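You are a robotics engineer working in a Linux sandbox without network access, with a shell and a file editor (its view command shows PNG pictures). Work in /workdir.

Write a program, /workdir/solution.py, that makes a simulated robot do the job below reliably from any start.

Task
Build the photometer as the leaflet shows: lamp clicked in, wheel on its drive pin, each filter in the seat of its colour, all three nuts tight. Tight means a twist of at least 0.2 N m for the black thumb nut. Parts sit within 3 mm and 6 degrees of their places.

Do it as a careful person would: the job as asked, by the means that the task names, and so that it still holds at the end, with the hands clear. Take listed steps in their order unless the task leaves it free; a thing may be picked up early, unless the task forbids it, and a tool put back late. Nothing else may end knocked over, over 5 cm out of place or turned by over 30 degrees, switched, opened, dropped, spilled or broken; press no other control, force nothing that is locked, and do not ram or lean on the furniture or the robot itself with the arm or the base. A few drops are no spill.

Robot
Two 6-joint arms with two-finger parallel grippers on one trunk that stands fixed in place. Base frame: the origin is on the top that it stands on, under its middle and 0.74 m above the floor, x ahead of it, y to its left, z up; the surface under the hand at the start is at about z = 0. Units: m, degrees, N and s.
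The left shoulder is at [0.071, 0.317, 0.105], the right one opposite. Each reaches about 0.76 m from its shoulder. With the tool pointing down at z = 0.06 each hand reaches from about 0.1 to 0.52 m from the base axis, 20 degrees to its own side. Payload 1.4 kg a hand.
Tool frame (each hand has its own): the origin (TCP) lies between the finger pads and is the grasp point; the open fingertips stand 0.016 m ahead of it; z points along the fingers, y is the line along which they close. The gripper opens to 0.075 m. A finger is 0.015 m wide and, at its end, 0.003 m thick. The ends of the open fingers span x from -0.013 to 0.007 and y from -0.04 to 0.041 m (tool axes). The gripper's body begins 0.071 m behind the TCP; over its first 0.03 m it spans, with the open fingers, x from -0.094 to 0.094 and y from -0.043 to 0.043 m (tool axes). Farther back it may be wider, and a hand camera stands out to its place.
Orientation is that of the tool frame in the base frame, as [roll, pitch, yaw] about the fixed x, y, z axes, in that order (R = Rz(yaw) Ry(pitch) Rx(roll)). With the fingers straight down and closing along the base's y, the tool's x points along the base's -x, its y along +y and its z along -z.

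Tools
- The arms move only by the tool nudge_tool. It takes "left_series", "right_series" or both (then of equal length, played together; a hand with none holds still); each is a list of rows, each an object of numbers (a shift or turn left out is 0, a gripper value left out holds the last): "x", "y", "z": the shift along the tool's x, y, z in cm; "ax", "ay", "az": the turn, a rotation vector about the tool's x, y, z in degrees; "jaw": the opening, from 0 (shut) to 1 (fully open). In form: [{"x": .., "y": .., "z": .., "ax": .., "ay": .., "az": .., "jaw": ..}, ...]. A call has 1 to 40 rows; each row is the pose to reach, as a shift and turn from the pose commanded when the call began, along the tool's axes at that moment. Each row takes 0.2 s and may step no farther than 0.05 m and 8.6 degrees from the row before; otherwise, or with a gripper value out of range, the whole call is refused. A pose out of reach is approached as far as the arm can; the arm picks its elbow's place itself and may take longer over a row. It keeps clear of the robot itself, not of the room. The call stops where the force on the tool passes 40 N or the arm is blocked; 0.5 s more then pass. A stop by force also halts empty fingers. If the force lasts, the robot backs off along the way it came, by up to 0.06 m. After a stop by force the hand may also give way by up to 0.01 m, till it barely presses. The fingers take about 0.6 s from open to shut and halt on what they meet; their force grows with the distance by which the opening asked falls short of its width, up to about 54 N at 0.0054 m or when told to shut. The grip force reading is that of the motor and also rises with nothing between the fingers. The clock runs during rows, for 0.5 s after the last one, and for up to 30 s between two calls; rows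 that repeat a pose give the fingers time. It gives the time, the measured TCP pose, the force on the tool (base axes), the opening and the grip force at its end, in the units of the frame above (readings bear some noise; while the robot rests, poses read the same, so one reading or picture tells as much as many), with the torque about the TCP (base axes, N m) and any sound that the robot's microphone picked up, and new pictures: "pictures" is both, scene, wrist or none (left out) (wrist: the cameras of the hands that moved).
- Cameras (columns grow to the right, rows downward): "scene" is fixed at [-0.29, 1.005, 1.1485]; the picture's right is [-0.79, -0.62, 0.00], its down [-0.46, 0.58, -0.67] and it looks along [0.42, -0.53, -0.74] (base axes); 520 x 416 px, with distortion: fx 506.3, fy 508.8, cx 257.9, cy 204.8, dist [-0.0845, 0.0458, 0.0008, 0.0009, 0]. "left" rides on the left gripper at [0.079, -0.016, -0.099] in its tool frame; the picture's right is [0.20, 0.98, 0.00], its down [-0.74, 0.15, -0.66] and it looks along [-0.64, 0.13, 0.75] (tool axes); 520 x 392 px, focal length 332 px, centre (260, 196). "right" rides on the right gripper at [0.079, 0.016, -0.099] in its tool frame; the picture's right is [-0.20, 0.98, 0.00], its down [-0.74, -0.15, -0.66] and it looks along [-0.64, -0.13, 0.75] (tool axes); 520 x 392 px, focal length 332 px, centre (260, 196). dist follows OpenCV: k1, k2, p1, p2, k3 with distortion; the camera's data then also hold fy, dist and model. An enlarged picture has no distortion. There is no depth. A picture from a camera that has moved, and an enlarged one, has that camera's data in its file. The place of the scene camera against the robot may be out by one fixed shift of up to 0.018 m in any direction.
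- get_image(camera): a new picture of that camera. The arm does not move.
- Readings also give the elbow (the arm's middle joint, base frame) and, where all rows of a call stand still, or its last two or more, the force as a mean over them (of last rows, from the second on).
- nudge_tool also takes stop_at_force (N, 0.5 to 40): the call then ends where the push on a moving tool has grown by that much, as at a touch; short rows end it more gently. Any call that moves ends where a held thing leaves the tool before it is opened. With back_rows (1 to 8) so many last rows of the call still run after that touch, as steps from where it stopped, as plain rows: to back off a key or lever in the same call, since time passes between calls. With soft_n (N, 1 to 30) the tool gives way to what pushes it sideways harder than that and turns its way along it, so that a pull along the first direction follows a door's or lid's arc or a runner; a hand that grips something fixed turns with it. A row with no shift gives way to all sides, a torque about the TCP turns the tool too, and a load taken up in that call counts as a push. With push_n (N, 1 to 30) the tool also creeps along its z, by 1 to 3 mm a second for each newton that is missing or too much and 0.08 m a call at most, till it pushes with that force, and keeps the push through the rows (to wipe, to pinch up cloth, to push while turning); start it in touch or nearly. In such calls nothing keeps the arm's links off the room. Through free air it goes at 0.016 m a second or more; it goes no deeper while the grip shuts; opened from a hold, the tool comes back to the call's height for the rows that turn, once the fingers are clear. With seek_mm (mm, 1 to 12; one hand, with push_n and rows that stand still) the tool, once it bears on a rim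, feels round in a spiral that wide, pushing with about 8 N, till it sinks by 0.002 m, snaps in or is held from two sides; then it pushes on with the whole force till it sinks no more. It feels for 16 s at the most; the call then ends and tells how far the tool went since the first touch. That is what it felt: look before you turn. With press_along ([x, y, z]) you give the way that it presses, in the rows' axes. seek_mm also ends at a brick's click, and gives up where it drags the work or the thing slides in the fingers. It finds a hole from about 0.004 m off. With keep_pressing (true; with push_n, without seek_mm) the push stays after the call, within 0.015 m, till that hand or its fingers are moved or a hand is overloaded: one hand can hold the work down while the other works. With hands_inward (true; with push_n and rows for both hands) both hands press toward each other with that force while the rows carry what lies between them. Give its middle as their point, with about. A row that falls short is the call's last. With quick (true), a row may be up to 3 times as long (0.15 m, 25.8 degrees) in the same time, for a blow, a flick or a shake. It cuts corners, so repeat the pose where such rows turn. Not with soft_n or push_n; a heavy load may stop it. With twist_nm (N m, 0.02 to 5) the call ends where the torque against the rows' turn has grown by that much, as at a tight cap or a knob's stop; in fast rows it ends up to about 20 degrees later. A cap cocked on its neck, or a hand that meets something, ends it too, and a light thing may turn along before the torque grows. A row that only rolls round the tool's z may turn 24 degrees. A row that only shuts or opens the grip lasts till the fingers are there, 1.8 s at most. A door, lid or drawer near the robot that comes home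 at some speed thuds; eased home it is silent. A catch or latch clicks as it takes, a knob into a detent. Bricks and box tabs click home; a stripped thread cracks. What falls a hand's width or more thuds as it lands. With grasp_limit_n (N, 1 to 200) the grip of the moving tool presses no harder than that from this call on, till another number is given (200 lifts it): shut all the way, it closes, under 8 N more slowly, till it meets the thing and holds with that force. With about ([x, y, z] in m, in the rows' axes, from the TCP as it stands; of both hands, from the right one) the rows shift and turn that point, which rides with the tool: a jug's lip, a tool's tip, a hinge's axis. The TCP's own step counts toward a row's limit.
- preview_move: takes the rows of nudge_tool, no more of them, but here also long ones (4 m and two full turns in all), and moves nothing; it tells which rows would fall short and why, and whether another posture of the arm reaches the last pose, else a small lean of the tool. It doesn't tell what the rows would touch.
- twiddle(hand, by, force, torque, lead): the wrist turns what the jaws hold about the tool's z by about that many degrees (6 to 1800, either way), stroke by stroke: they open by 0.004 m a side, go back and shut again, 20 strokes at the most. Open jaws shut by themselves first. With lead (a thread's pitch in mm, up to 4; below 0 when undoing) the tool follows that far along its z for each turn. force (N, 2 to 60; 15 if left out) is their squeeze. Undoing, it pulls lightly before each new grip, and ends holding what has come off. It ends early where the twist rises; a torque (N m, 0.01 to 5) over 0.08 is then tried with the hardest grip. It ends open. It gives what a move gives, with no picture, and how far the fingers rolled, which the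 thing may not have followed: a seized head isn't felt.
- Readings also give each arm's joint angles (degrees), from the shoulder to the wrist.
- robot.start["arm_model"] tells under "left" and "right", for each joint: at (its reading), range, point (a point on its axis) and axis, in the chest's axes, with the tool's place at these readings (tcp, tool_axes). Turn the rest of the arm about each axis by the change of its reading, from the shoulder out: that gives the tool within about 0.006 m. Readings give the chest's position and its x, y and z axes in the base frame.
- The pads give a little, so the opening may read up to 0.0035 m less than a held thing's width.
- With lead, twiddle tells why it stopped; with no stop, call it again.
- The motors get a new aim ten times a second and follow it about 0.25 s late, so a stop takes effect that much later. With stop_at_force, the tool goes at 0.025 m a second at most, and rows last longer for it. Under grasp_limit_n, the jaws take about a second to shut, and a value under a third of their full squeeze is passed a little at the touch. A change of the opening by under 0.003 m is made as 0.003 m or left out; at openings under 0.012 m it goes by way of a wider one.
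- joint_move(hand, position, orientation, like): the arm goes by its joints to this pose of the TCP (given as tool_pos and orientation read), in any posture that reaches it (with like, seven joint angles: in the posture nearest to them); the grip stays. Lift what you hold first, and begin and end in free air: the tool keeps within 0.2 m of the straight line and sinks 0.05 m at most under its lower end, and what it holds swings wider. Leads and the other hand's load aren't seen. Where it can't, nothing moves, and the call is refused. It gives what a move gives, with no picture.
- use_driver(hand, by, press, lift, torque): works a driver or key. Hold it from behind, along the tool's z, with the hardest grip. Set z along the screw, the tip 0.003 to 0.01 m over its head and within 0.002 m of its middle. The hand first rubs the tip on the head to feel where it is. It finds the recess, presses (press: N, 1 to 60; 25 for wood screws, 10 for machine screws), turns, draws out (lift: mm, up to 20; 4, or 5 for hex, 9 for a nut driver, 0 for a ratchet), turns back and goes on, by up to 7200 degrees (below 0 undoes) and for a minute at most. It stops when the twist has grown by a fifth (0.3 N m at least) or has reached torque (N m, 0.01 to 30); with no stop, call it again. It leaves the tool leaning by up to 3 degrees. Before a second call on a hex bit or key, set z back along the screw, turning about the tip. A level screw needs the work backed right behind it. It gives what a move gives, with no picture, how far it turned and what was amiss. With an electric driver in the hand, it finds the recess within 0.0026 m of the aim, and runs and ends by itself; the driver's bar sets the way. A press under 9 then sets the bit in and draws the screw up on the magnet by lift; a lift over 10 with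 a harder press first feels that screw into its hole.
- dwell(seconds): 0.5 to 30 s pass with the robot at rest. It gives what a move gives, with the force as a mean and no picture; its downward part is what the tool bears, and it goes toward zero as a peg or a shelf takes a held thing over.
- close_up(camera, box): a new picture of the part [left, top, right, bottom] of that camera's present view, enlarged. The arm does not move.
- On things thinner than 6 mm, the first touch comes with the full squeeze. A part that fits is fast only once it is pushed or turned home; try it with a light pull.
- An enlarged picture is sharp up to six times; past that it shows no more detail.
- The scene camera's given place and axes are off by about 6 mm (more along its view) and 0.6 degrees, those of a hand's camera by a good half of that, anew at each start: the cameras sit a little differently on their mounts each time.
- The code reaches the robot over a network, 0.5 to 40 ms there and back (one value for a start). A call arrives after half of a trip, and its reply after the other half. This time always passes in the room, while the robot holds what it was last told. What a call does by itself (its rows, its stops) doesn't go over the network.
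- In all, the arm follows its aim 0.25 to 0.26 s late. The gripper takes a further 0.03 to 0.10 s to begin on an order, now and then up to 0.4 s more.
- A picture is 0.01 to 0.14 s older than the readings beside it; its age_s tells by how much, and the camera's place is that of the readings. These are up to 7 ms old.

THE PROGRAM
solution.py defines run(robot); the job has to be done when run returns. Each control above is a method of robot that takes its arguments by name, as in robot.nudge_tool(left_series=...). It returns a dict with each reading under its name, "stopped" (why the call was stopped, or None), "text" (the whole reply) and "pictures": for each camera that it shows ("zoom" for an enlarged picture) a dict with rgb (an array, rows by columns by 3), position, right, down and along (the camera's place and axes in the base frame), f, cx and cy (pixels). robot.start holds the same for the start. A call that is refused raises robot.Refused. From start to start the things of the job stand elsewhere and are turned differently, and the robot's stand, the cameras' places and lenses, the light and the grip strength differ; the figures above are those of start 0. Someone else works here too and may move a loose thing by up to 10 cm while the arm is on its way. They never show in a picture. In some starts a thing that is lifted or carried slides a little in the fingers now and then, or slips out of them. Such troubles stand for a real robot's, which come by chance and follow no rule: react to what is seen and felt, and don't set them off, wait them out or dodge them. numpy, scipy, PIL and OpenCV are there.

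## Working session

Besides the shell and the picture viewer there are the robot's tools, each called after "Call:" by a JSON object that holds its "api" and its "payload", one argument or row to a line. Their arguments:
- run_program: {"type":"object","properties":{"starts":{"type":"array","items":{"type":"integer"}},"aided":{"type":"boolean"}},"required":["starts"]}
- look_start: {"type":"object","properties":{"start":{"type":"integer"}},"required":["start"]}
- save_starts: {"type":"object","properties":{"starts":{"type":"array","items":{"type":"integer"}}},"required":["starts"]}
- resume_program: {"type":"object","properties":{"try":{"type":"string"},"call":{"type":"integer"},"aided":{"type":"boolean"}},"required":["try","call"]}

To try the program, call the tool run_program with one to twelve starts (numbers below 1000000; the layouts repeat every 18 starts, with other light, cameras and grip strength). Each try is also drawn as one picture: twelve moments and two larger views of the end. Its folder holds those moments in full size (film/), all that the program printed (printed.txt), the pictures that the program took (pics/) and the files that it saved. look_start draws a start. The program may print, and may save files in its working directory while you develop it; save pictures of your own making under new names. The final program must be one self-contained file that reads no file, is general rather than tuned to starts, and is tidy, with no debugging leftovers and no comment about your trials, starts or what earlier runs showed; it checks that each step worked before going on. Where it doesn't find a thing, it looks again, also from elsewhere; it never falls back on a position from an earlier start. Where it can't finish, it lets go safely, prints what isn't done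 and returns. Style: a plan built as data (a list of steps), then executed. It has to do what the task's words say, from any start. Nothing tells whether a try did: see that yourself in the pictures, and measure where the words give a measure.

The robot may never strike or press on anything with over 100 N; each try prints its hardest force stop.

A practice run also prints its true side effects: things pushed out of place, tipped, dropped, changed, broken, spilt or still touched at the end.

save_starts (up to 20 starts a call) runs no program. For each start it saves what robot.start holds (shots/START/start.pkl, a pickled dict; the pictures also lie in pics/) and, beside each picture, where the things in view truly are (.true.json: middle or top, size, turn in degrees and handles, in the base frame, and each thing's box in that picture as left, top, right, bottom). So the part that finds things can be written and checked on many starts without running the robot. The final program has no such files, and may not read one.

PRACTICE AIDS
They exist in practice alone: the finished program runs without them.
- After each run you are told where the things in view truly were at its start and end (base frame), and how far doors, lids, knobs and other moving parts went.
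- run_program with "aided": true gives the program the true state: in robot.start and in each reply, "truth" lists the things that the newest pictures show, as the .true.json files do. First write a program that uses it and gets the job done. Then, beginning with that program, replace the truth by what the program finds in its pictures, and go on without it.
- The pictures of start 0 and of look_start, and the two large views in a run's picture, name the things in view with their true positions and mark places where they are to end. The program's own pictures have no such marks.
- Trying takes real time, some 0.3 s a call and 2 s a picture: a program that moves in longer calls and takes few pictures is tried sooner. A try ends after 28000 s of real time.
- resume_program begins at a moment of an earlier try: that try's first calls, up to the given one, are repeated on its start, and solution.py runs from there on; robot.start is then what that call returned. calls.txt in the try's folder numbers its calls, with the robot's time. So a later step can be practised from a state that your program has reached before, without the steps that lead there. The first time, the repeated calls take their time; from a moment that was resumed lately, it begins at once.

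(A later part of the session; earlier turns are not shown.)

```bash
cd /workdir/dev; cat src/35_finding* src/60_builder*
```

```text
# ------------------------------------------------------------ finding things

FLOOR = 2.0  # between the table and the bottom of a tray
TABLE = np.stack(np.meshgrid(np.arange(0, 701, 5.0), np.arange(-850, 851, 5.0), 0.0, indexing="ij"), -1)[:, :, 0]
SCREEN = np.array([(x, y, 0.0) for y in range(-14, 15) for x in range(-14, 15)])  # a thing reaches 12 cells of it


def on_table(place):
    return (-50 < place[0]) & (place[0] < 720) & (abs(place[1]) < 900)


def bare_table(pictures):
    """For each point of TABLE, 1 if most of the pictures that show it show plain grey there."""
    plain = seen = 0
    for picture in pictures:
        _, saturation, brightness = picture.hsv
        smooth = cv2.blur(norm(picture.edges, axis=2), (5, 5)) < 0.3
        pixels = picture.project(TABLE)
        plain += sample(picture.clear * (smooth & (saturation < 0.12) & (abs(brightness - 0.9) < 0.35)), pixels)
        seen += sample(picture.clear, pixels)
        picture.forget()
    return cv2.medianBlur(np.uint8(plain > 0.55 * seen), 5)


def backdrop(bare, parts):
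    """Pillars that stand for the leaflet and for whatever else lies behind the bare table and the parts."""
    free = bare > 0
    for thing in parts:
        free |= thing.distance(TABLE + (0, 0, 2)) < 35
    ends = grey_closing(np.where(free, TABLE[..., 0], 0).max(0), 40)
    return [Thing(PILLAR, shift(x + 55, y)) for x, y in zip(ends[::6], TABLE[0, ::6, 1]) if 450 < x < 680]


def sightings(kind, picture):
    """(score, pose) for each spot in the picture that looks like such a thing, best first."""
    found = []
    for score, pose in picture.plan.spots(kind, FLOOR):
        if score > 0.25 and on_table(pose[:, 3]):
            laid = fit(kind.shape, pose, slack((2, 2, 3), (1, 1, 3)), [picture])
            standing = np.exp(-((laid.pose[2, 3] - FLOOR) / 12) ** 2)
            found.append((laid.quality * picture.likeness(kind, laid.pose[None])[0] * standing, laid.pose))
    return sorted(found, key=lambda each: -each[0])


def votes(kind, pictures, seen):
    """(score, thing) for each place where the pictures agree on such a thing, given what is seen in each."""
    top = circle(kind.rings[0][0], kind.rings[0][1], 6, kind.ring_at)
    result = []
    for _, pose in sum(seen, []):
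        scores, weights, poses = [], [], []
        for picture, each in zip(pictures, seen):
            away = norm(picture.eye[:3, 3] - pose[:3, 3])
            near = [(score, other) for score, other in each if norm(other[:2, 3] - pose[:2, 3]) < 4 + away / 60]
            if near or picture.sees(carried(pose, top)).all():
                score, other = near[0] if near else (0, pose)
                scores.append(score), weights.append(min(2, (450 / away) ** 4)), poses.append(other)
        merit = np.multiply(scores, weights)
        agreed = levelled(poses[merit.argmax()])
        agreed[:3, 3] = np.average([other[:3, 3] for other in poses], 0, merit + 1e-6)
        result.append((0.75 * merit.sum() / (sum(weights) + 0.3) + 0.25 * max(scores), Thing(kind, agreed)))
    return result


def find_things(kinds, pictures, known, wanted=lambda thing: True):
    """The best match for each of the kinds among what stands on the table, where no other thing does."""
    seen = {kind: [] for kind in kinds}
    for picture in pictures:
        for kind in seen:
            seen[kind].append(sightings(kind, picture))
        picture.forget()
    candidates = [vote for kind in seen for vote in votes(kind, pictures, seen[kind]) if vote[0] > 0.35 and wanted(vote[1])]
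    missing, found = list(kinds), []
    for score, thing in sorted(candidates, key=lambda vote: -vote[0] - bool(vote[1].kind.period)):
        foot = thing.place + [0, 0, 1.0]
        if thing.kind in missing and all(other.distance(foot[None])[0] > 4 for other in known + found):
            missing.remove(thing.kind)
            found.append(thing)
    return found


def find_base(picture, guess=None):
    """The base's fit in a picture whose camera may be some degrees off, or None."""
    guesses = [pose for _, pose in picture.plan.spots(BASE, 0)[:2] if on_table(pose[:, 3])] if guess is None else [guess]
    for pose in guesses:
        laid = fit(BASE.shape, pose, slack((3, 3, 10) if guess is None else 10, 2), [picture], margin=5)
        if laid.good(0.6, 150):
            return fit(BASE.shape, laid.pose, slack(3, 2), [picture], margin=5)
    return None


@cache
def attitudes(kind):
    """How a thing looks from every side: its poses about a line of sight, by lean, and for each its edges and colours.

    Edges and colours are weights on the cells of SCREEN, with one layer after the other.
    """
    leans, spins = np.arange(0, 75 if kind.period else 181, 12) * DEG, turn(2, np.arange(0, 360, 10) * DEG)
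    poses, edges, colours = [], [], []

    def cells(points):
        at = np.round(points[..., :2] * 300 / (300 + points[..., 2:]) * 12 / kind.reach).astype(int).clip(-14, 14) + 14
        return 29 * at[..., 1] + at[..., 0]

    def weights(values, cell, layers):
        row = np.broadcast_to(np.arange(len(cell))[:, None], cell.shape)
        return csr_matrix((values.ravel(), (row.ravel(), cell.ravel())), (len(cell), layers * len(SCREEN)), np.float32)

    for lean in leans:
        for yaw in np.arange(0, kind.period + 1e-9, 15 * DEG):
            pose = turn(0, np.pi + lean) @ turn(2, yaw) @ inv(kind.middle)
            eye, turned = (inv(pose) @ shift(z=-300))[:3, 3], spins @ pose
            points, directions = kind.shape.outline(eye)
            apart = np.unique(cells(carried(pose, points)), return_index=True)[1]
            along = directions[apart] @ turned[:, :2, :3].transpose(0, 2, 1)
            angle, cell = 2 * np.arctan2(along[..., 0], -along[..., 1]), cells(carried(turned, points[apart]))
            edges.append(weights(np.c_[np.cos(angle), np.sin(angle)] / len(apart), np.c_[cell, cell + len(SCREEN)], 2))
            patches = kind.colours(eye)
            cell = np.hstack([cells(carried(turned, points)) + i * len(SCREEN) for i, (_, points) in enumerate(patches)])
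            colours.append(weights(np.full(cell.shape, 1 / cell.shape[1]), cell, len(patches)))
            poses.append(turned)
    return np.reshape(poses, (len(leans), -1, 4, 4)), vstack(edges), vstack(colours)


def new_edges(picture, known):
    """The picture's edges without those of the hand and the known things."""
    explained = np.uint8(picture.clear < 0.5)
    for thing in known:
        u, v = Outline(picture, *thing.solid, (), 1).pixels.round().astype(int).T
        explained[v, u] = 1
    return picture.edges * (1 - cv2.dilate(explained, np.ones((5, 5))))[..., None]


def resting_frames(kind, picture, promise, known):
    """Where the middle of such a thing could rest behind the most promising pixels, with z along the line of sight."""
    eye, thickness = picture.eye[:3, 3], min(kind.radius, kind.height / 2)
    v, u = 2 * np.array(np.nonzero(promise[::2, ::2] > 0.02))
    rays = np.c_[(np.c_[u, v] - picture.centre) / picture.focal, np.ones(len(u))] @ picture.eye[:3, :3].T
    points = np.vstack([eye + rays * (z + thickness - eye[2]) / rays[:, 2:].clip(max=-0.1) for z in (FLOOR, 32, 62, 88)])
    gaps = clearance(points, known)
    fine = np.flatnonzero((gaps > 0.4 * thickness) & (gaps < thickness + 8) & (norm(points - eye, axis=1) < 1.6 * eye[2]))
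    points = points[fine[np.argsort(-np.tile(promise[v, u], 4)[fine])]]
    points = points[on_table(points.T) & picture.shows(points, [thing.solid for thing in known if thing.kind is PILLAR])]
    frames = shift(*points[:8000].T)
    sight = frames[:, :3, 3] - eye
    across = np.cross(picture.eye[:3, 1], sight)
    axes = np.stack([across, np.cross(sight, across), sight], 2)
    frames[:, :3, :3] = axes / norm(axes, axis=1, keepdims=True)
    return frames


def glimpses(kind, picture, known, count, apart):
    """The likeliest (score, pose) for such a thing in any attitude; at one place, their axes are that far apart."""
    turned, edges, colours = attitudes(kind)
    picture = picture.shrunk(min(1, 20 * picture.eye[2, 3] / picture.focal / kind.reach))
    fresh = cv2.GaussianBlur(new_edges(picture, known), (0, 0), 0.9)
    tints = [picture.colour_map(colour) for colour, _ in (*kind.patches, *kind.flanks)]
    promise = cv2.blur(np.max(tints, 0), (27, 27)) * cv2.blur(norm(fresh, axis=2), (27, 27))
    frames, scores, poses = resting_frames(kind, picture, promise, known), [[]], [np.zeros((0, 4, 4))]
    for first in range(0, len(frames), 500):
        pixels = picture.project(carried(frames[first:first + 500], SCREEN * kind.reach / 12))
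        merit = ((edges @ np.hstack(cv2.split(sample(fresh, pixels))).T)
                 * (colours @ np.hstack([sample(tint, pixels) for tint in tints]).T))
        for options, merits in zip(turned, np.split(merit, len(turned))):
            scores.append(merits.max(0)), poses.append(frames[first:first + 500] @ options[merits.argmax(0)])
    scores, poses, found = np.concatenate(scores), np.concatenate(poses) @ kind.middle, []
    while len(found) < count and scores.max(initial=0) > 0.1:
        best = poses[scores.argmax()]
        found.append((scores.max(), best @ inv(kind.middle)))
        scores[(norm(poses[:, :2, 3] - best[:2, 3], axis=1) < kind.reach) & (lean_of(inv(best) @ poses) <= apart)] = 0
    return found


def matched(kind, pose, pictures, others):
    """(score, pose) of a thing that is laid on each of the pictures, starting from a rough pose."""
    for error in (4, 1.5):
        spread = slack(error, np.array([1.5, 1.5, 1.5 if kind.period else 0.01]) * error, kind.middle)
        fits = [fit(kind.shape, pose, spread, [picture], others, 1) for picture in pictures]
        certainty, pull = inv(spread @ spread.T) / 10, np.zeros(6)
        for laid in fits:
            if laid.good(0.1):
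                weights = Calibration.weights(laid, 1, 1) * laid.quality ** 2
                certainty += weights.T @ weights
                pull += weights.T @ weights @ twist_of(inv(pose) @ laid.pose)
        pose = pose @ twisted(np.linalg.solve(certainty, pull))
    qualities = [laid.quality * picture.tint(kind, laid.pose) ** 0.5 for laid, picture in zip(fits, pictures)]
    counts = [laid.count + 1 for laid in fits]
    return Fit(pose, np.average(qualities, weights=counts), sum(counts))


def recognised(kind, pictures, guesses, known):
    """The fit that explains most in close pictures from several sides, whichever way up the thing lies."""
    guesses = guesses + [pose for picture in pictures for _, pose in glimpses(kind, picture, known, 4, 30 * DEG)]
    others = [thing.solid for thing in known]
    fits = sorted((matched(kind, pose, pictures, others) for pose in guesses), key=lambda laid: -laid.evidence)
    for laid in fits[:0 if kind.period else 2]:
        fits.append(matched(kind, laid.pose @ kind.middle @ turn(0, np.pi) @ inv(kind.middle), pictures, others))
    return max(fits, key=lambda laid: laid.evidence, default=Fit(None))


# ---------------------------------------------------------- knowing the table

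PARKED = (-50, -10, 75, 85, 0, 110)  # joint angles of the right arm, in degrees
SURVEY = ([(bearing, -10, 75, 85, 0, 110) for bearing in (-50, -20, 10, 40)]
          + [(bearing, -15, 85, 85, 10, -110) for bearing in (55, 20, -15, -50, -85)])
LOOKOUTS = [np.array([x, y, 10.0]) for x in (60, 210, 360, 510) for y in range(-700, 701, 200)]


class Scout:
    """Keeps track of where everything is."""

    def __init__(self, robot):
        self.arms = [Arm(robot, side) for side in ("left", "right")]
        self.arm = self.arms[0]  # the one whose turn it is
        self.fixed = [Thing(POLE, np.eye(4))] + [Thing(SHOULDER, shift(*arm.chain.axis)) for arm in self.arms]
        self.built, self.loose = [], []
        self.misses = []  # things that were looked for in vain
        self.bare = None

    def room(self, without=None):
        return [thing for thing in self.fixed + self.built + self.loose if thing is not without]

    def piece(self, kind):
        return next(thing for thing in self.built if thing.kind is kind)

    def target(self, step):
        return self.piece(step.guide).pose @ shift(*step.at)

    def park(self, arm):
        if abs(arm.joints - arm.posture(*PARKED)).max() > 10 * DEG:
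            arm.travel(arm.posture(*PARKED), self.room())

    def take_turn(self, arm):
        if arm is not self.arm:
            self.park(self.arm)
        self.arm = arm

    def shoot(self, arm, stop):
        """(arm, joint angles, picture data) at these joint angles."""
        self.take_turn(arm)
        arm.travel(stop, self.room(), FULL_OPENING)
        arm.rest()
        return arm, arm.joints, arm.look().data

    def survey(self, arm):
        """Takes pictures all round, and learns from them the camera's colours and place, and where the base is."""
        shots = [self.shoot(arm, arm.posture(*stop)) for stop in SURVEY]
        arm.grey = table_grey([arm.picture(data) for _, _, data in shots])
        pictures = [arm.picture(data, joints) for _, joints, data in shots]
        arm.calibration.add_fingers(pictures)
        for (_, joints, _), picture in zip(shots, pictures):
            found = find_base(picture)
            picture.forget()
            if found:
                arm.calibration.add_base(joints, picture.eye, found)
                self.built = [Thing(BASE, shift(*found.pose[:2, 3]) @ turn(2, yaw_of(found.pose)))]
        return shots

    def study_base(self, arm):
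        """Calibrates the arm by looking at the base from all sides."""
        base, shots = self.piece(BASE), []
        for stop in arm.viewpoints(base.place + (0, 0, 45), self.room(), 6):
            shots.append(self.shoot(arm, stop))
            picture = arm.picture(shots[-1][2])
            found = find_base(picture, base.pose) or find_base(picture)
            if found:
                arm.calibration.add_base(arm.joints, picture.eye, found)
                self.calibrate()
        return shots

    def calibrate(self):
        base = self.piece(BASE)
        base.pose = calibrate([arm.calibration for arm in self.arms], base.pose)

    def get_bearings(self):
        """Finds the base, calibrates both arms on it, and finds the loose parts."""
        for arm in self.arms:
            arm.travel(np.r_[arm.joints[0], arm.TUCKED, 0], self.room())
        self.park(self.arms[1])
        shots = self.survey(self.arms[0]) + self.survey(self.arms[1])
        if not self.built:
            raise Trouble("the base is not in sight")
        self.calibrate()
        shots += self.study_base(self.arms[1]) + self.study_base(self.arms[0])
        pictures = [arm.picture(data, joints, FULL_OPENING) for arm, joints, data in shots]
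        self.loose = [Thing(step.kind, self.piece(BASE).pose, lost=True) for step in PLAN]
        self.update(pictures)
        self.bare = bare_table(pictures)
        self.fixed += backdrop(self.bare, self.loose)
        return True

    def missed(self, thing):
        """How often such a thing was looked for in vain at this place."""
        return sum(miss.kind is thing.kind and norm(miss.place - thing.place) < 10 for miss in self.misses)

    def update(self, pictures):
        """Notes where the pictures show the parts that stand on the table or are lost."""
        open_ = [thing for thing in self.loose if thing.lost or thing.upright and thing.place[2] < 10
                 and any(picture.sees(thing.points).all() for picture in pictures)]
        found = find_things([thing.kind for thing in open_], pictures,
                            [thing for thing in self.room() if thing not in open_], lambda new: self.missed(new) < 3)
        pairs = [(norm(new.place - old.place), old, new) for old in open_ for new in found if old.kind is new.kind]
        for distance, old, new in sorted(pairs, key=lambda pair: pair[0]):
            if old in open_ and new in found and (old.lost or distance < 130):
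                old.pose, old.lost = new.pose, False
                open_.remove(old), found.remove(new)

    def measure(self, thing, picture, error, quality=0.45):
        """Corrects the pose of a loose part from a picture, and returns the fit."""
        others = [other.solid for other in self.room(thing) if norm(other.place - thing.place) < 150 and not other.lost]
        tilt, spin = 0.3 if thing.upright else 2 * error, error if thing.kind.period else 0.01
        laid = fit(thing.kind.shape, thing.pose, slack((error, error, 2), (tilt, tilt, spin)), [picture], others, 1)
        if laid.good(quality):
            thing.pose = levelled(laid.pose) if thing.upright else laid.pose
        return laid

    def lose(self, thing):
        thing.lost = True
        self.misses.append(Thing(thing.kind, thing.pose))
        raise Trouble(f"the {thing.kind.name} is not where it was")

    def look_round(self, thing):
        """Makes sure that the part below the hand and its neighbours are still where they were."""
        picture = self.arm.look()
        if not self.measure(thing, picture, 5).good(0.45):
            self.lose(thing)
        if thing.kind in FILTERS.values() and thing.upright and picture.likeness(thing.kind, thing.pose[None])[0] < 0.25:
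            self.lose(thing)
        for other in self.loose:
            if other is not thing and norm(other.place - thing.place) < 130 and picture.shows(other.points).all():
                laid = self.measure(other, picture, 3)
                if laid.count > 40 and laid.quality < 0.3 and not self.missed(other):
                    self.lose(other)

    def look_closely(self, thing):
        if not self.measure(thing, self.arm.close_up(thing.points), 1.5, 0.33).good(0.33):
            self.lose(thing)

    def search(self, thing, step):
        """Looks for a lost part: round where it was last, then all over the table."""
        last = np.r_[thing.place[:2], min(thing.place[2], 50) / 2]
        for point in [last, *sorted(LOOKOUTS, key=lambda point: norm(point - last))]:
            arm = min(self.arms, key=lambda arm: norm(arm.chain.axis - point[:2]))
            pictures = []
            for stop in arm.viewpoints(point, self.room(), 2):
                with suppress(Trouble):
                    pictures.append(arm.picture(self.shoot(arm, stop)[2]))
            if pictures:
                self.update(pictures)
            if pictures and thing.lost:
                self.find_fallen(thing, step, pictures, point)
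            if not thing.lost:
                return
        raise Stuck(f"the {thing.kind.name} is nowhere to be seen")

    def find_fallen(self, thing, step, pictures, point):
        """Looks for a lost part in any attitude, and on its place."""
        known = [other.solid for other in self.room() if not other.lost and norm(other.place - point) < 300]
        leads = []
        if thing.kind is step.kind and norm(self.target(step)[:2, 3] - point[:2]) < 100:
            leads += [shift(z=z) @ self.target(step) for z in {0, step.stop, step.travel}]
        fits = []
        for pose in leads:
            close = self.arm.close_up(Thing(thing.kind, pose).points)
            fits.append(fit(thing.kind.shape, pose, slack((2, 2, 3), (3, 3, 3)), [close, pictures[0]], known, 1))
        best = max(fits, key=lambda laid: laid.quality, default=None)
        if best and best.good(0.5):
            thing.pose, thing.lost = best.pose, False
```

```bash
cd /workdir/dev; cat src/40_arm* src/45_moves*
```

```text
# ---------------------------------------------------------------------- arms

JOINT_LOW = np.array([-140, -85, 24, -88, -85, -118]) * DEG
JOINT_HIGH = np.array([140, 115, 172, 88, 85, 118]) * DEG
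FULL_OPENING = 75.0


class Chain:
    """The arm as a turntable, three parallel joints and a wrist that swings and rolls."""

    def __init__(self, model, chest):
        points, axes = 1000 * (np.array(model["point"]) + chest), np.array(model["axis"])
        wrist = points[5] + axes[5] * np.dot(points[6] - points[5], axes[5])
        forearm = points[4] - points[3]
        self.axis = points[0, :2]
        self.shoulder = norm((points[1] - points[0])[:2]), points[1, 2]
        self.links = norm([points[3] - points[1], forearm, wrist - points[4]], axis=1)
        self.bend = (model["at"][1] + model["at"][3]) * DEG - np.arctan2(norm(forearm[:2]), forearm[2])
        self.tip = np.array(model["tool_axes"]) @ (1000 * (np.array(model["tcp"]) + chest) - wrist)

    def pitches(self, joints):
        return np.cumsum(joints[..., 1:4], -1) - [0, self.bend, 0]

    def pose(self, joints):
        pitch = self.pitches(joints)
        wrist = shift(self.shoulder[0] + np.sin(pitch) @ self.links, 0, self.shoulder[1] + np.cos(pitch) @ self.links)
        return (shift(*self.axis) @ turn(2, joints[..., 0]) @ wrist @ turn(1, pitch[..., 2])
                @ turn(0, joints[..., 4]) @ turn(2, joints[..., 5]) @ shift(*self.tip))

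    def joints(self, pose):
        """Joint angles for the pose(s); out of reach, the elbow comes out straight."""
        upper, fore, hand = self.links
        wrist = (pose @ shift(*-self.tip))[..., :3, 3] - [*self.axis, self.shoulder[1]]
        bearing = np.arctan2(wrist[..., 1], wrist[..., 0])
        local = turn(2, -bearing) @ pose
        pitch = np.arctan2(local[..., 0, 2], local[..., 2, 2]) % (2 * np.pi)
        out = norm(wrist[..., :2], axis=-1) - self.shoulder[0] - hand * np.sin(pitch)
        up = wrist[..., 2] - hand * np.cos(pitch)
        elbow = np.arccos(np.clip((out ** 2 + up ** 2 - upper ** 2 - fore ** 2) / (2 * upper * fore), -1, 1))
        lean = np.arctan2(out, up) - np.arctan2(fore * np.sin(elbow), upper + fore * np.cos(elbow))
        return np.stack([bearing, lean, elbow + self.bend, pitch - lean - elbow - self.bend,
                         -np.arcsin(np.clip(local[..., 1, 2], -1, 1)),
                         np.arctan2(local[..., 1, 0], local[..., 1, 1])], -1)



def pose_read(reply, side):
    pose = shift(*np.multiply(reply[side + "_tool_pos"], 1000))
    pose[:3, :3] = Rotation.from_euler("xyz", reply[side + "_orientation"], degrees=True).as_matrix()
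    return pose


def camera_read(data):
    pose = shift(*np.multiply(data["position"], 1000))
    pose[:3, :3] = Rotation.from_matrix(np.c_[data["right"], data["down"], data["along"]]).as_matrix()
    return pose


class Calibration:
    """Where an arm's tool and camera truly are: its stand, its joints' zeros and its camera all sit a little off."""
    SPREAD = np.array([(3, 3, 3, DEG, DEG, DEG),
                       (0.3 * DEG, DEG, 1.5 * DEG, 3 * DEG, 3 * DEG, 3 * DEG),
                       (2.5, 2.5, 3, 0.35 * DEG, 0.35 * DEG, 0.35 * DEG)])

    def __init__(self, start, side):
        self.chain = Chain(start["arm_model"][side], start["chest position"])
        self.given_camera = inv(pose_read(start, side)) @ camera_read(start["pictures"][side])
        self.base_views, self.finger_view = [], None
        self.set(np.zeros(18))

    def set(self, errors):
        self.errors = errors
        stand, self.zeros, camera = errors.reshape(3, 6) * self.SPREAD
        self.stand = shift(*self.chain.axis) @ twisted(stand) @ shift(*-self.chain.axis)
        self.camera = self.given_camera @ twisted(camera)

    def tool(self, joints):
        return self.stand @ self.chain.pose(joints + self.zeros)

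    def joints(self, tool):
        return self.chain.joints(inv(self.stand) @ tool) - self.zeros

    @staticmethod
    def weights(found, shift_noise, turn_noise):
        """Turns the twist by which a fitted pose is missed into a multiple of its noise."""
        noise = np.diag(np.repeat([shift_noise, turn_noise * DEG], 3) ** 2)
        return inv(np.linalg.cholesky(noise + 9 * inv(found.certainty + 1e-3 * np.eye(6))))

    def add_fingers(self, pictures):
        """The fingers are the one dark thing that stays in place while the hand moves."""
        bright = dict(pictures[0].data, rgb=np.sort([picture.data["rgb"] for picture in pictures], 0)[-2])
        found = fit(open_fingers(), np.eye(4), slack(3, 0.5), [Picture(bright, self.given_camera)])
        if found.good(0.6):
            self.finger_view = inv(self.given_camera) @ found.pose, self.weights(found, 0.2, 0.2)

    def add_base(self, joints, eye, found):
        self.base_views.append((joints, inv(eye) @ found.pose, self.weights(found, 0.6, 0.15)))

    def misfit(self, base):
        """How badly the views so far agree with the errors as they are set, and with the base at that pose."""
        misses = [np.zeros(0)]
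        if self.finger_view:
            misses.append(self.finger_view[1] @ twist_of(self.camera @ self.finger_view[0]))
        if self.base_views:
            joints, seen, weights = map(np.array, zip(*self.base_views))
            twists = twist_of(inv(base) @ self.tool(joints) @ self.camera @ seen)
            misses.append(np.einsum("nij,nj->ni", weights, twists).ravel())
        misses = np.concatenate(misses)
        return np.r_[self.errors, misses / (1 + (misses / 3) ** 2) ** 0.25]


def calibrate(calibrations, base):
    """Solves for all arms' errors together with the pose of the base, which it returns."""
    def misfit(values):
        for calibration, errors in zip(calibrations, values[3:].reshape(-1, 18)):
            calibration.set(errors)
        return np.concatenate([calibration.misfit(placed(values)) for calibration in calibrations])

    def placed(values):
        return base @ shift(*values[:2]) @ turn(2, values[2] * DEG)

    best = least_squares(misfit, np.r_[0, 0, 0, np.ravel([each.errors for each in calibrations])], method="lm",
                         x_scale=1.0, xtol=1e-4, ftol=1e-5).x
    misfit(best)
    return placed(best)


DEPTH = 400  # how far ahead of the robot the hands go on their way from one place to another


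class Trouble(Exception):
    """Something went wrong that another attempt may mend."""


class Stuck(Exception):
    """The job cannot go on."""


def clearance(points, things):
    """For each row of points, how far each point is from the table and the things, up to 40."""
    gaps = np.minimum(points[..., 2], 40)
    for thing in things:
        offset = points - thing.place
        near = (offset[..., 2] < thing.kind.height + 40) & (norm(offset[..., :2], axis=-1) < thing.kind.radius + 40)
        if near.any():
            gaps[near] = np.minimum(gaps[near], thing.distance(points[near]))
    return gaps


def joint_room(joints):
    """How far the joint that is nearest to a limit is from it."""
    return np.minimum(joints - JOINT_LOW, JOINT_HIGH - joints).min(-1)


class Arm:
    """One arm: its moves between true poses, its fingers and its camera."""
    TUCKED = np.array([-10, 75, 80, 0]) * DEG  # the four middle joints with the hand high up

    def __init__(self, robot, side):
        self.robot, self.side, self.reply = robot, side, robot.start
        self.calibration = Calibration(robot.start, side)
        self.chain = self.calibration.chain
        self.aim = pose_read(self.reply, side)  # what the last order comes to in free air, as it would be read
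        self.grey, self.snapped = None, False
        self.held = None  # a thing with its pose in the tool's frame
        self.caution = 1.0  # the share of the usual margins that it keeps

    @property
    def joints(self):
        return self.chain.joints(pose_read(self.reply, self.side))

    @property
    def tool(self):
        return self.calibration.tool(self.joints)

    @property
    def opening(self):
        return 1000 * self.reply[self.side + "_opening"]

    @property
    def aimed(self):
        return self.calibration.tool(self.chain.joints(self.aim))

    @property
    def push(self):
        return self.reply[self.side + "_wrist_force"][2]

    @property
    def twist(self):
        return self.reply[self.side + "_ft_torque"][2]

    @property
    def grips(self):
        """Whether the fingers are as far apart as the held part is wide."""
        return abs(self.opening - self.held.kind.grip[0] + 1.5) < 3.5

    def check_grip(self):
        if not self.grips:
            raise Trouble(f"the fingers do not hold the {self.held.kind.name}")

    def posture(self, *degrees):
        """Joint angles, given for the right arm and mirrored for the left."""
        return np.multiply(degrees, DEG) * ([-1, 1, 1, 1, -1, -1] if self.side == "left" else 1)

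    def play(self, joints, opening=None, touching=False, **options):
        """Runs one row for each set of joint angles.

        In free air the rows start from where the arm is, which takes up its lag; in touch, from the last order.
        """
        origin = self.aim if touching else pose_read(self.reply, self.side)
        lead = self.between(self.chain.joints(origin), joints[0], 46)[:-1]
        poses = self.chain.pose(np.array([*lead, *joints]))
        for first in range(0, len(poses), 40):
            twists = twist_of(inv(origin) @ poses[first:first + 40]) / [10, 10, 10, DEG, DEG, DEG]
            rows = [dict(zip(("x", "y", "z", "ax", "ay", "az"), row)) for row in twists.tolist()]
            if opening is not None:
                widths = np.pad(np.broadcast_to(opening, len(joints)), (len(lead), 0), "edge")
                for row, width in zip(rows, widths[first:]):
                    row["jaw"] = float(np.clip(width / FULL_OPENING, 0, 1))
            self.reply = self.robot.nudge_tool(**{self.side + "_series": rows}, **options)
            origin = self.aim = poses[first:first + 40][-1]
            self.snapped |= "snap" in self.reply["text"]
            if self.reply["stopped"]:
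                self.aim = pose_read(self.reply, self.side)
                if self.held and "left the tool" in self.reply["stopped"]:
                    raise Trouble(f"the {self.held.kind.name} slipped out")
                return False
        return True

    def paced(self, joints, stride):
        """Rows along a path of joint angles, none longer than the stride."""
        poses = self.chain.pose(joints)
        steps = twist_of(inv(poses[:-1]) @ poses[1:])
        length = np.cumsum([0, *np.maximum(norm(steps[:, :3], axis=1) / stride, norm(steps[:, 3:], axis=1) / (8 * DEG))])
        marks = np.linspace(0, length[-1], int(length[-1]) + 2)[1:]
        return list(np.column_stack([np.interp(marks, length, angles) for angles in joints.T]))

    def between(self, start, end, stride):
        return self.paced(np.linspace(start, end, 25), stride)

    def line(self, start, end, stride):
        """Joint angles that take the tool along a straight line."""
        twist = twist_of(inv(start) @ end)
        count = int(max(norm(twist[:3]) / stride, norm(twist[3:]) / (6 * DEG))) + 1
        return self.calibration.joints(np.array([start @ twisted(twist * (i + 1) / count) for i in range(count)]))

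    def run(self, joints, opening=None):
        """Plays rows through free air."""
        if not self.play([*joints, joints[-1]], opening):
            raise Trouble(f"a move was stopped: {self.reply['stopped']}")

    def move(self, goal, stride=12):
        """A short straight move through free air."""
        joints = self.line(self.tool, goal, stride)
        if joint_room(joints).min() < -2 * DEG:
            raise Trouble("a pose is out of reach")
        self.run(joints)

    def settle(self, goal, tolerance=0.8, point=(0, 0, 12), tries=5):
        """Moves, and corrects for the lag, till a point that rides with the tool is where the goal has it."""
        for _ in range(tries):
            self.move(goal)
            miss = twist_of(inv(goal @ shift(*point)) @ self.tool @ shift(*point))
            if norm(miss[:3]) < tolerance and norm(miss[3:]) < 1.2 * DEG:
                break
        return norm(miss[:3])

    def rest(self):
        """Waits till the joints have stopped creeping."""
        for _ in range(4):
            before = self.joints
            self.reply = self.robot.dwell(seconds=0.5)
            if abs(self.joints - before).max() < 0.15 * DEG:
                break

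    def set_fingers(self, opening, **options):
        self.play([self.joints], opening, **options)

    def gaps(self, tools, things, opening, with_held=True):
        """For each tool pose and each point of the hand, the room round it beyond what the arm's errors ask for."""
        points = hand_points(opening, self.side)
        if self.held and with_held:
            points = np.vstack([points, self.held.points])
        return clearance(carried(tools, points), things) - 0.06 * self.caution * norm(points - [0, 0, 12], axis=1)

    def raised(self, tool, height):
        """Joint angles for the tool that much higher, leaning outward as little as the wrist allows."""
        place = tool[:3, 3]
        frame = shift(*place) @ turn(2, np.arctan2(*(place[:2] - self.chain.axis)[::-1]))
        joints = self.calibration.joints(shift(z=height) @ frame @ turn(1, -np.arange(0, 50, 2) * DEG) @ inv(frame) @ tool)
        return np.clip(joints[np.minimum(joint_room(joints), DEG).argmax()], JOINT_LOW, JOINT_HIGH)

    def travel(self, goal, things, opening=None):
        """Goes to these joint angles by the lowest way that keeps clear of the things."""
        ends, ways = (self.joints, goal), []
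        width = max(self.opening, opening or 0)
        tools = self.calibration.tool(np.array(ends))
        wanted = min(15, self.gaps(tools, things, width).min() - 1)
        for height, tuck, unroll in ((0, 0, 0), (30, 0, 0), (60, 0, 0), (40, 0.3, 0), (60, 0.6, 0), (60, 1, 0), (60, 1, 1)):
            up = np.array([self.raised(tool, height) for tool in tools])
            high = up + np.c_[[0, 0], tuck * (self.TUCKED - up[:, 1:5]), -unroll * up[:, 5]]
            corners = [ends[0], *([up[0]] * (height > 0)), *(list(high) * (tuck > 0)), *([up[1]] * (height > 0)), goal]
            dense = sum((self.between(a, b, 10) for a, b in zip(corners, corners[1:])), [])
            ways.append((self.gaps(self.calibration.tool(np.array(dense)), things, width).min(), corners))
            if ways[-1][0] >= wanted:
                break
        gap, corners = max(ways, key=lambda way: way[0])
        if gap < min(0, wanted):
            raise Trouble("no way is clear")
        self.run(sum((self.between(a, b, 45) + [b] for a, b in zip(corners, corners[1:])), []), opening)

    def convey(self, goal, things):
        """Carries the held part to a pose: level, away from the backdrop, and as low as the things on the way allow."""
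        grip, start = inv(self.held.pose), self.tool @ self.held.pose
        corners = [self.raised(pose @ grip, 0) for pose in (shift(min(0, DEPTH - start[0, 3])) @ start, goal)]
        joints = [self.joints, *self.between(self.joints, corners[0], 10), *self.between(*corners, 10), corners[1]]
        parts = self.calibration.tool(np.array(joints)) @ self.held.pose
        up = np.einsum("nij,nj->ni", parts[:, :3, :3], np.linspace(start[2, :3], goal[2, :3], len(parts)))
        parts[:, :3, :3] = Rotation.from_rotvec(np.cross(up, [0, 0, 1])).as_matrix() @ parts[:, :3, :3]
        parts[:, 0, 3] = np.minimum(parts[:, 0, 3], np.maximum(DEPTH, np.minimum.accumulate(parts[:, 0, 3])))
        parts[0], parts[-1] = start, goal
        lifts = 25 - carried(parts, self.held.kind.shape.points)[..., 2].min(1)
        lifts[[0, -1]] = np.maximum(lifts[[0, -1]], 0)
        apart = norm(parts[:, None, :2, 3] - parts[:, :2, 3], axis=2)
        movable = [thing for thing in things if thing.kind.height < 200]
        for _ in range(30):
            lifts = (parts[:, 2, 3] + lifts - apart).max(1) - parts[:, 2, 3]
            joints = np.array([self.raised(part @ grip, lift) for part, lift in zip(parts, lifts)])
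            lacking = 14 - self.gaps(self.calibration.tool(joints), movable, self.opening).min(1)
            if lacking.max() < 0:
                break
            lifts += np.where(lacking < 0, 0, lacking + 2)
        gaps = self.gaps(self.calibration.tool(joints), things, self.opening).min(1)
        if lacking.max() > 5 or gaps.min() < min(0, gaps[0], gaps[-1]) - 3:
            raise Trouble("no way is clear")
        rise, descent = (np.array([self.raised(pose @ grip, z) for z in np.linspace(0, lift, 12)])
                         for pose, lift in ((start, lifts[0]), (goal, lifts[-1])))
        self.run([*self.paced(rise, 8), rise[-1], *self.paced(joints, 22), joints[-1], *self.paced(descent[::-1], 8)])
        self.check_grip()

    def picture(self, data, joints=None, opening=None):
        tool = self.tool if joints is None else self.calibration.tool(joints)
        hand = hand_shape(self.opening if opening is None else opening)
        return Picture(data, tool @ self.calibration.camera, (hand, tool), self.grey)

    def look(self):
        return self.picture(self.robot.get_image(camera=self.side)["pictures"][self.side])

    def close_up(self, points):
        """An enlarged picture of the part of the view that holds the points."""
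        view = self.picture(self.robot.start["pictures"][self.side])
        pixels = view.project(points)
        half = max(44, *(np.ptp(pixels, axis=0) / 2 + 12) * (1, 4 / 3)) * np.array([1, 0.75])
        half = np.minimum(half, view.size / 2 - 1)
        middle = np.clip((pixels.min(0) + pixels.max(0)) / 2, half, view.size - half)
        box = np.r_[middle - half, middle + half].astype(int).tolist()
        return self.picture(self.robot.close_up(camera=self.side, box=box)["pictures"]["zoom"])

    def viewpoints(self, point, things, count):
        """Joint angles, as unlike each other as may be, from which the camera sees the point above the fingers."""
        bearing = np.arctan2(*(point[:2] - self.chain.axis)[::-1]) / DEG
        low, high = (bearing - 40, -25, 40, 40, -25, -112), (bearing + 40, 60, 140, 84, 25, 112)
        joints = np.random.default_rng(0).uniform(low, high, (30000, 6)) * DEG
        tools = self.calibration.tool(joints)
        sight = carried(inv(tools @ self.calibration.camera), point[None])[:, 0]
        across, down, away = sight[:, 0] / sight[:, 2], sight[:, 1] / sight[:, 2], sight[:, 2]
        fine = ((away > 0) & (abs(across) < 0.3) & (abs(down + 0.3) < 0.13) & (joint_room(joints) > 3 * DEG)
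                & (tools[:, 2, 3] > 150) & (tools[:, 0, 3] < DEPTH + 20) & (tools[:, 2, 2] < -0.8))
        near = np.flatnonzero(fine)[np.argsort(away[fine])[:150]]
        joints = joints[near[self.gaps(tools[near], things, FULL_OPENING).min(1) > 25]] if len(near) else joints[:0]
        chosen = list(joints[:1])
        while 0 < len(chosen) < min(count, len(joints)):
            unlike = norm((joints[:, None] - chosen) * (2, 1, 1, 1, 2, 1), axis=2).min(1)
            chosen.append(joints[unlike.argmax()])
        return sorted(chosen, key=lambda each: each[5])
```

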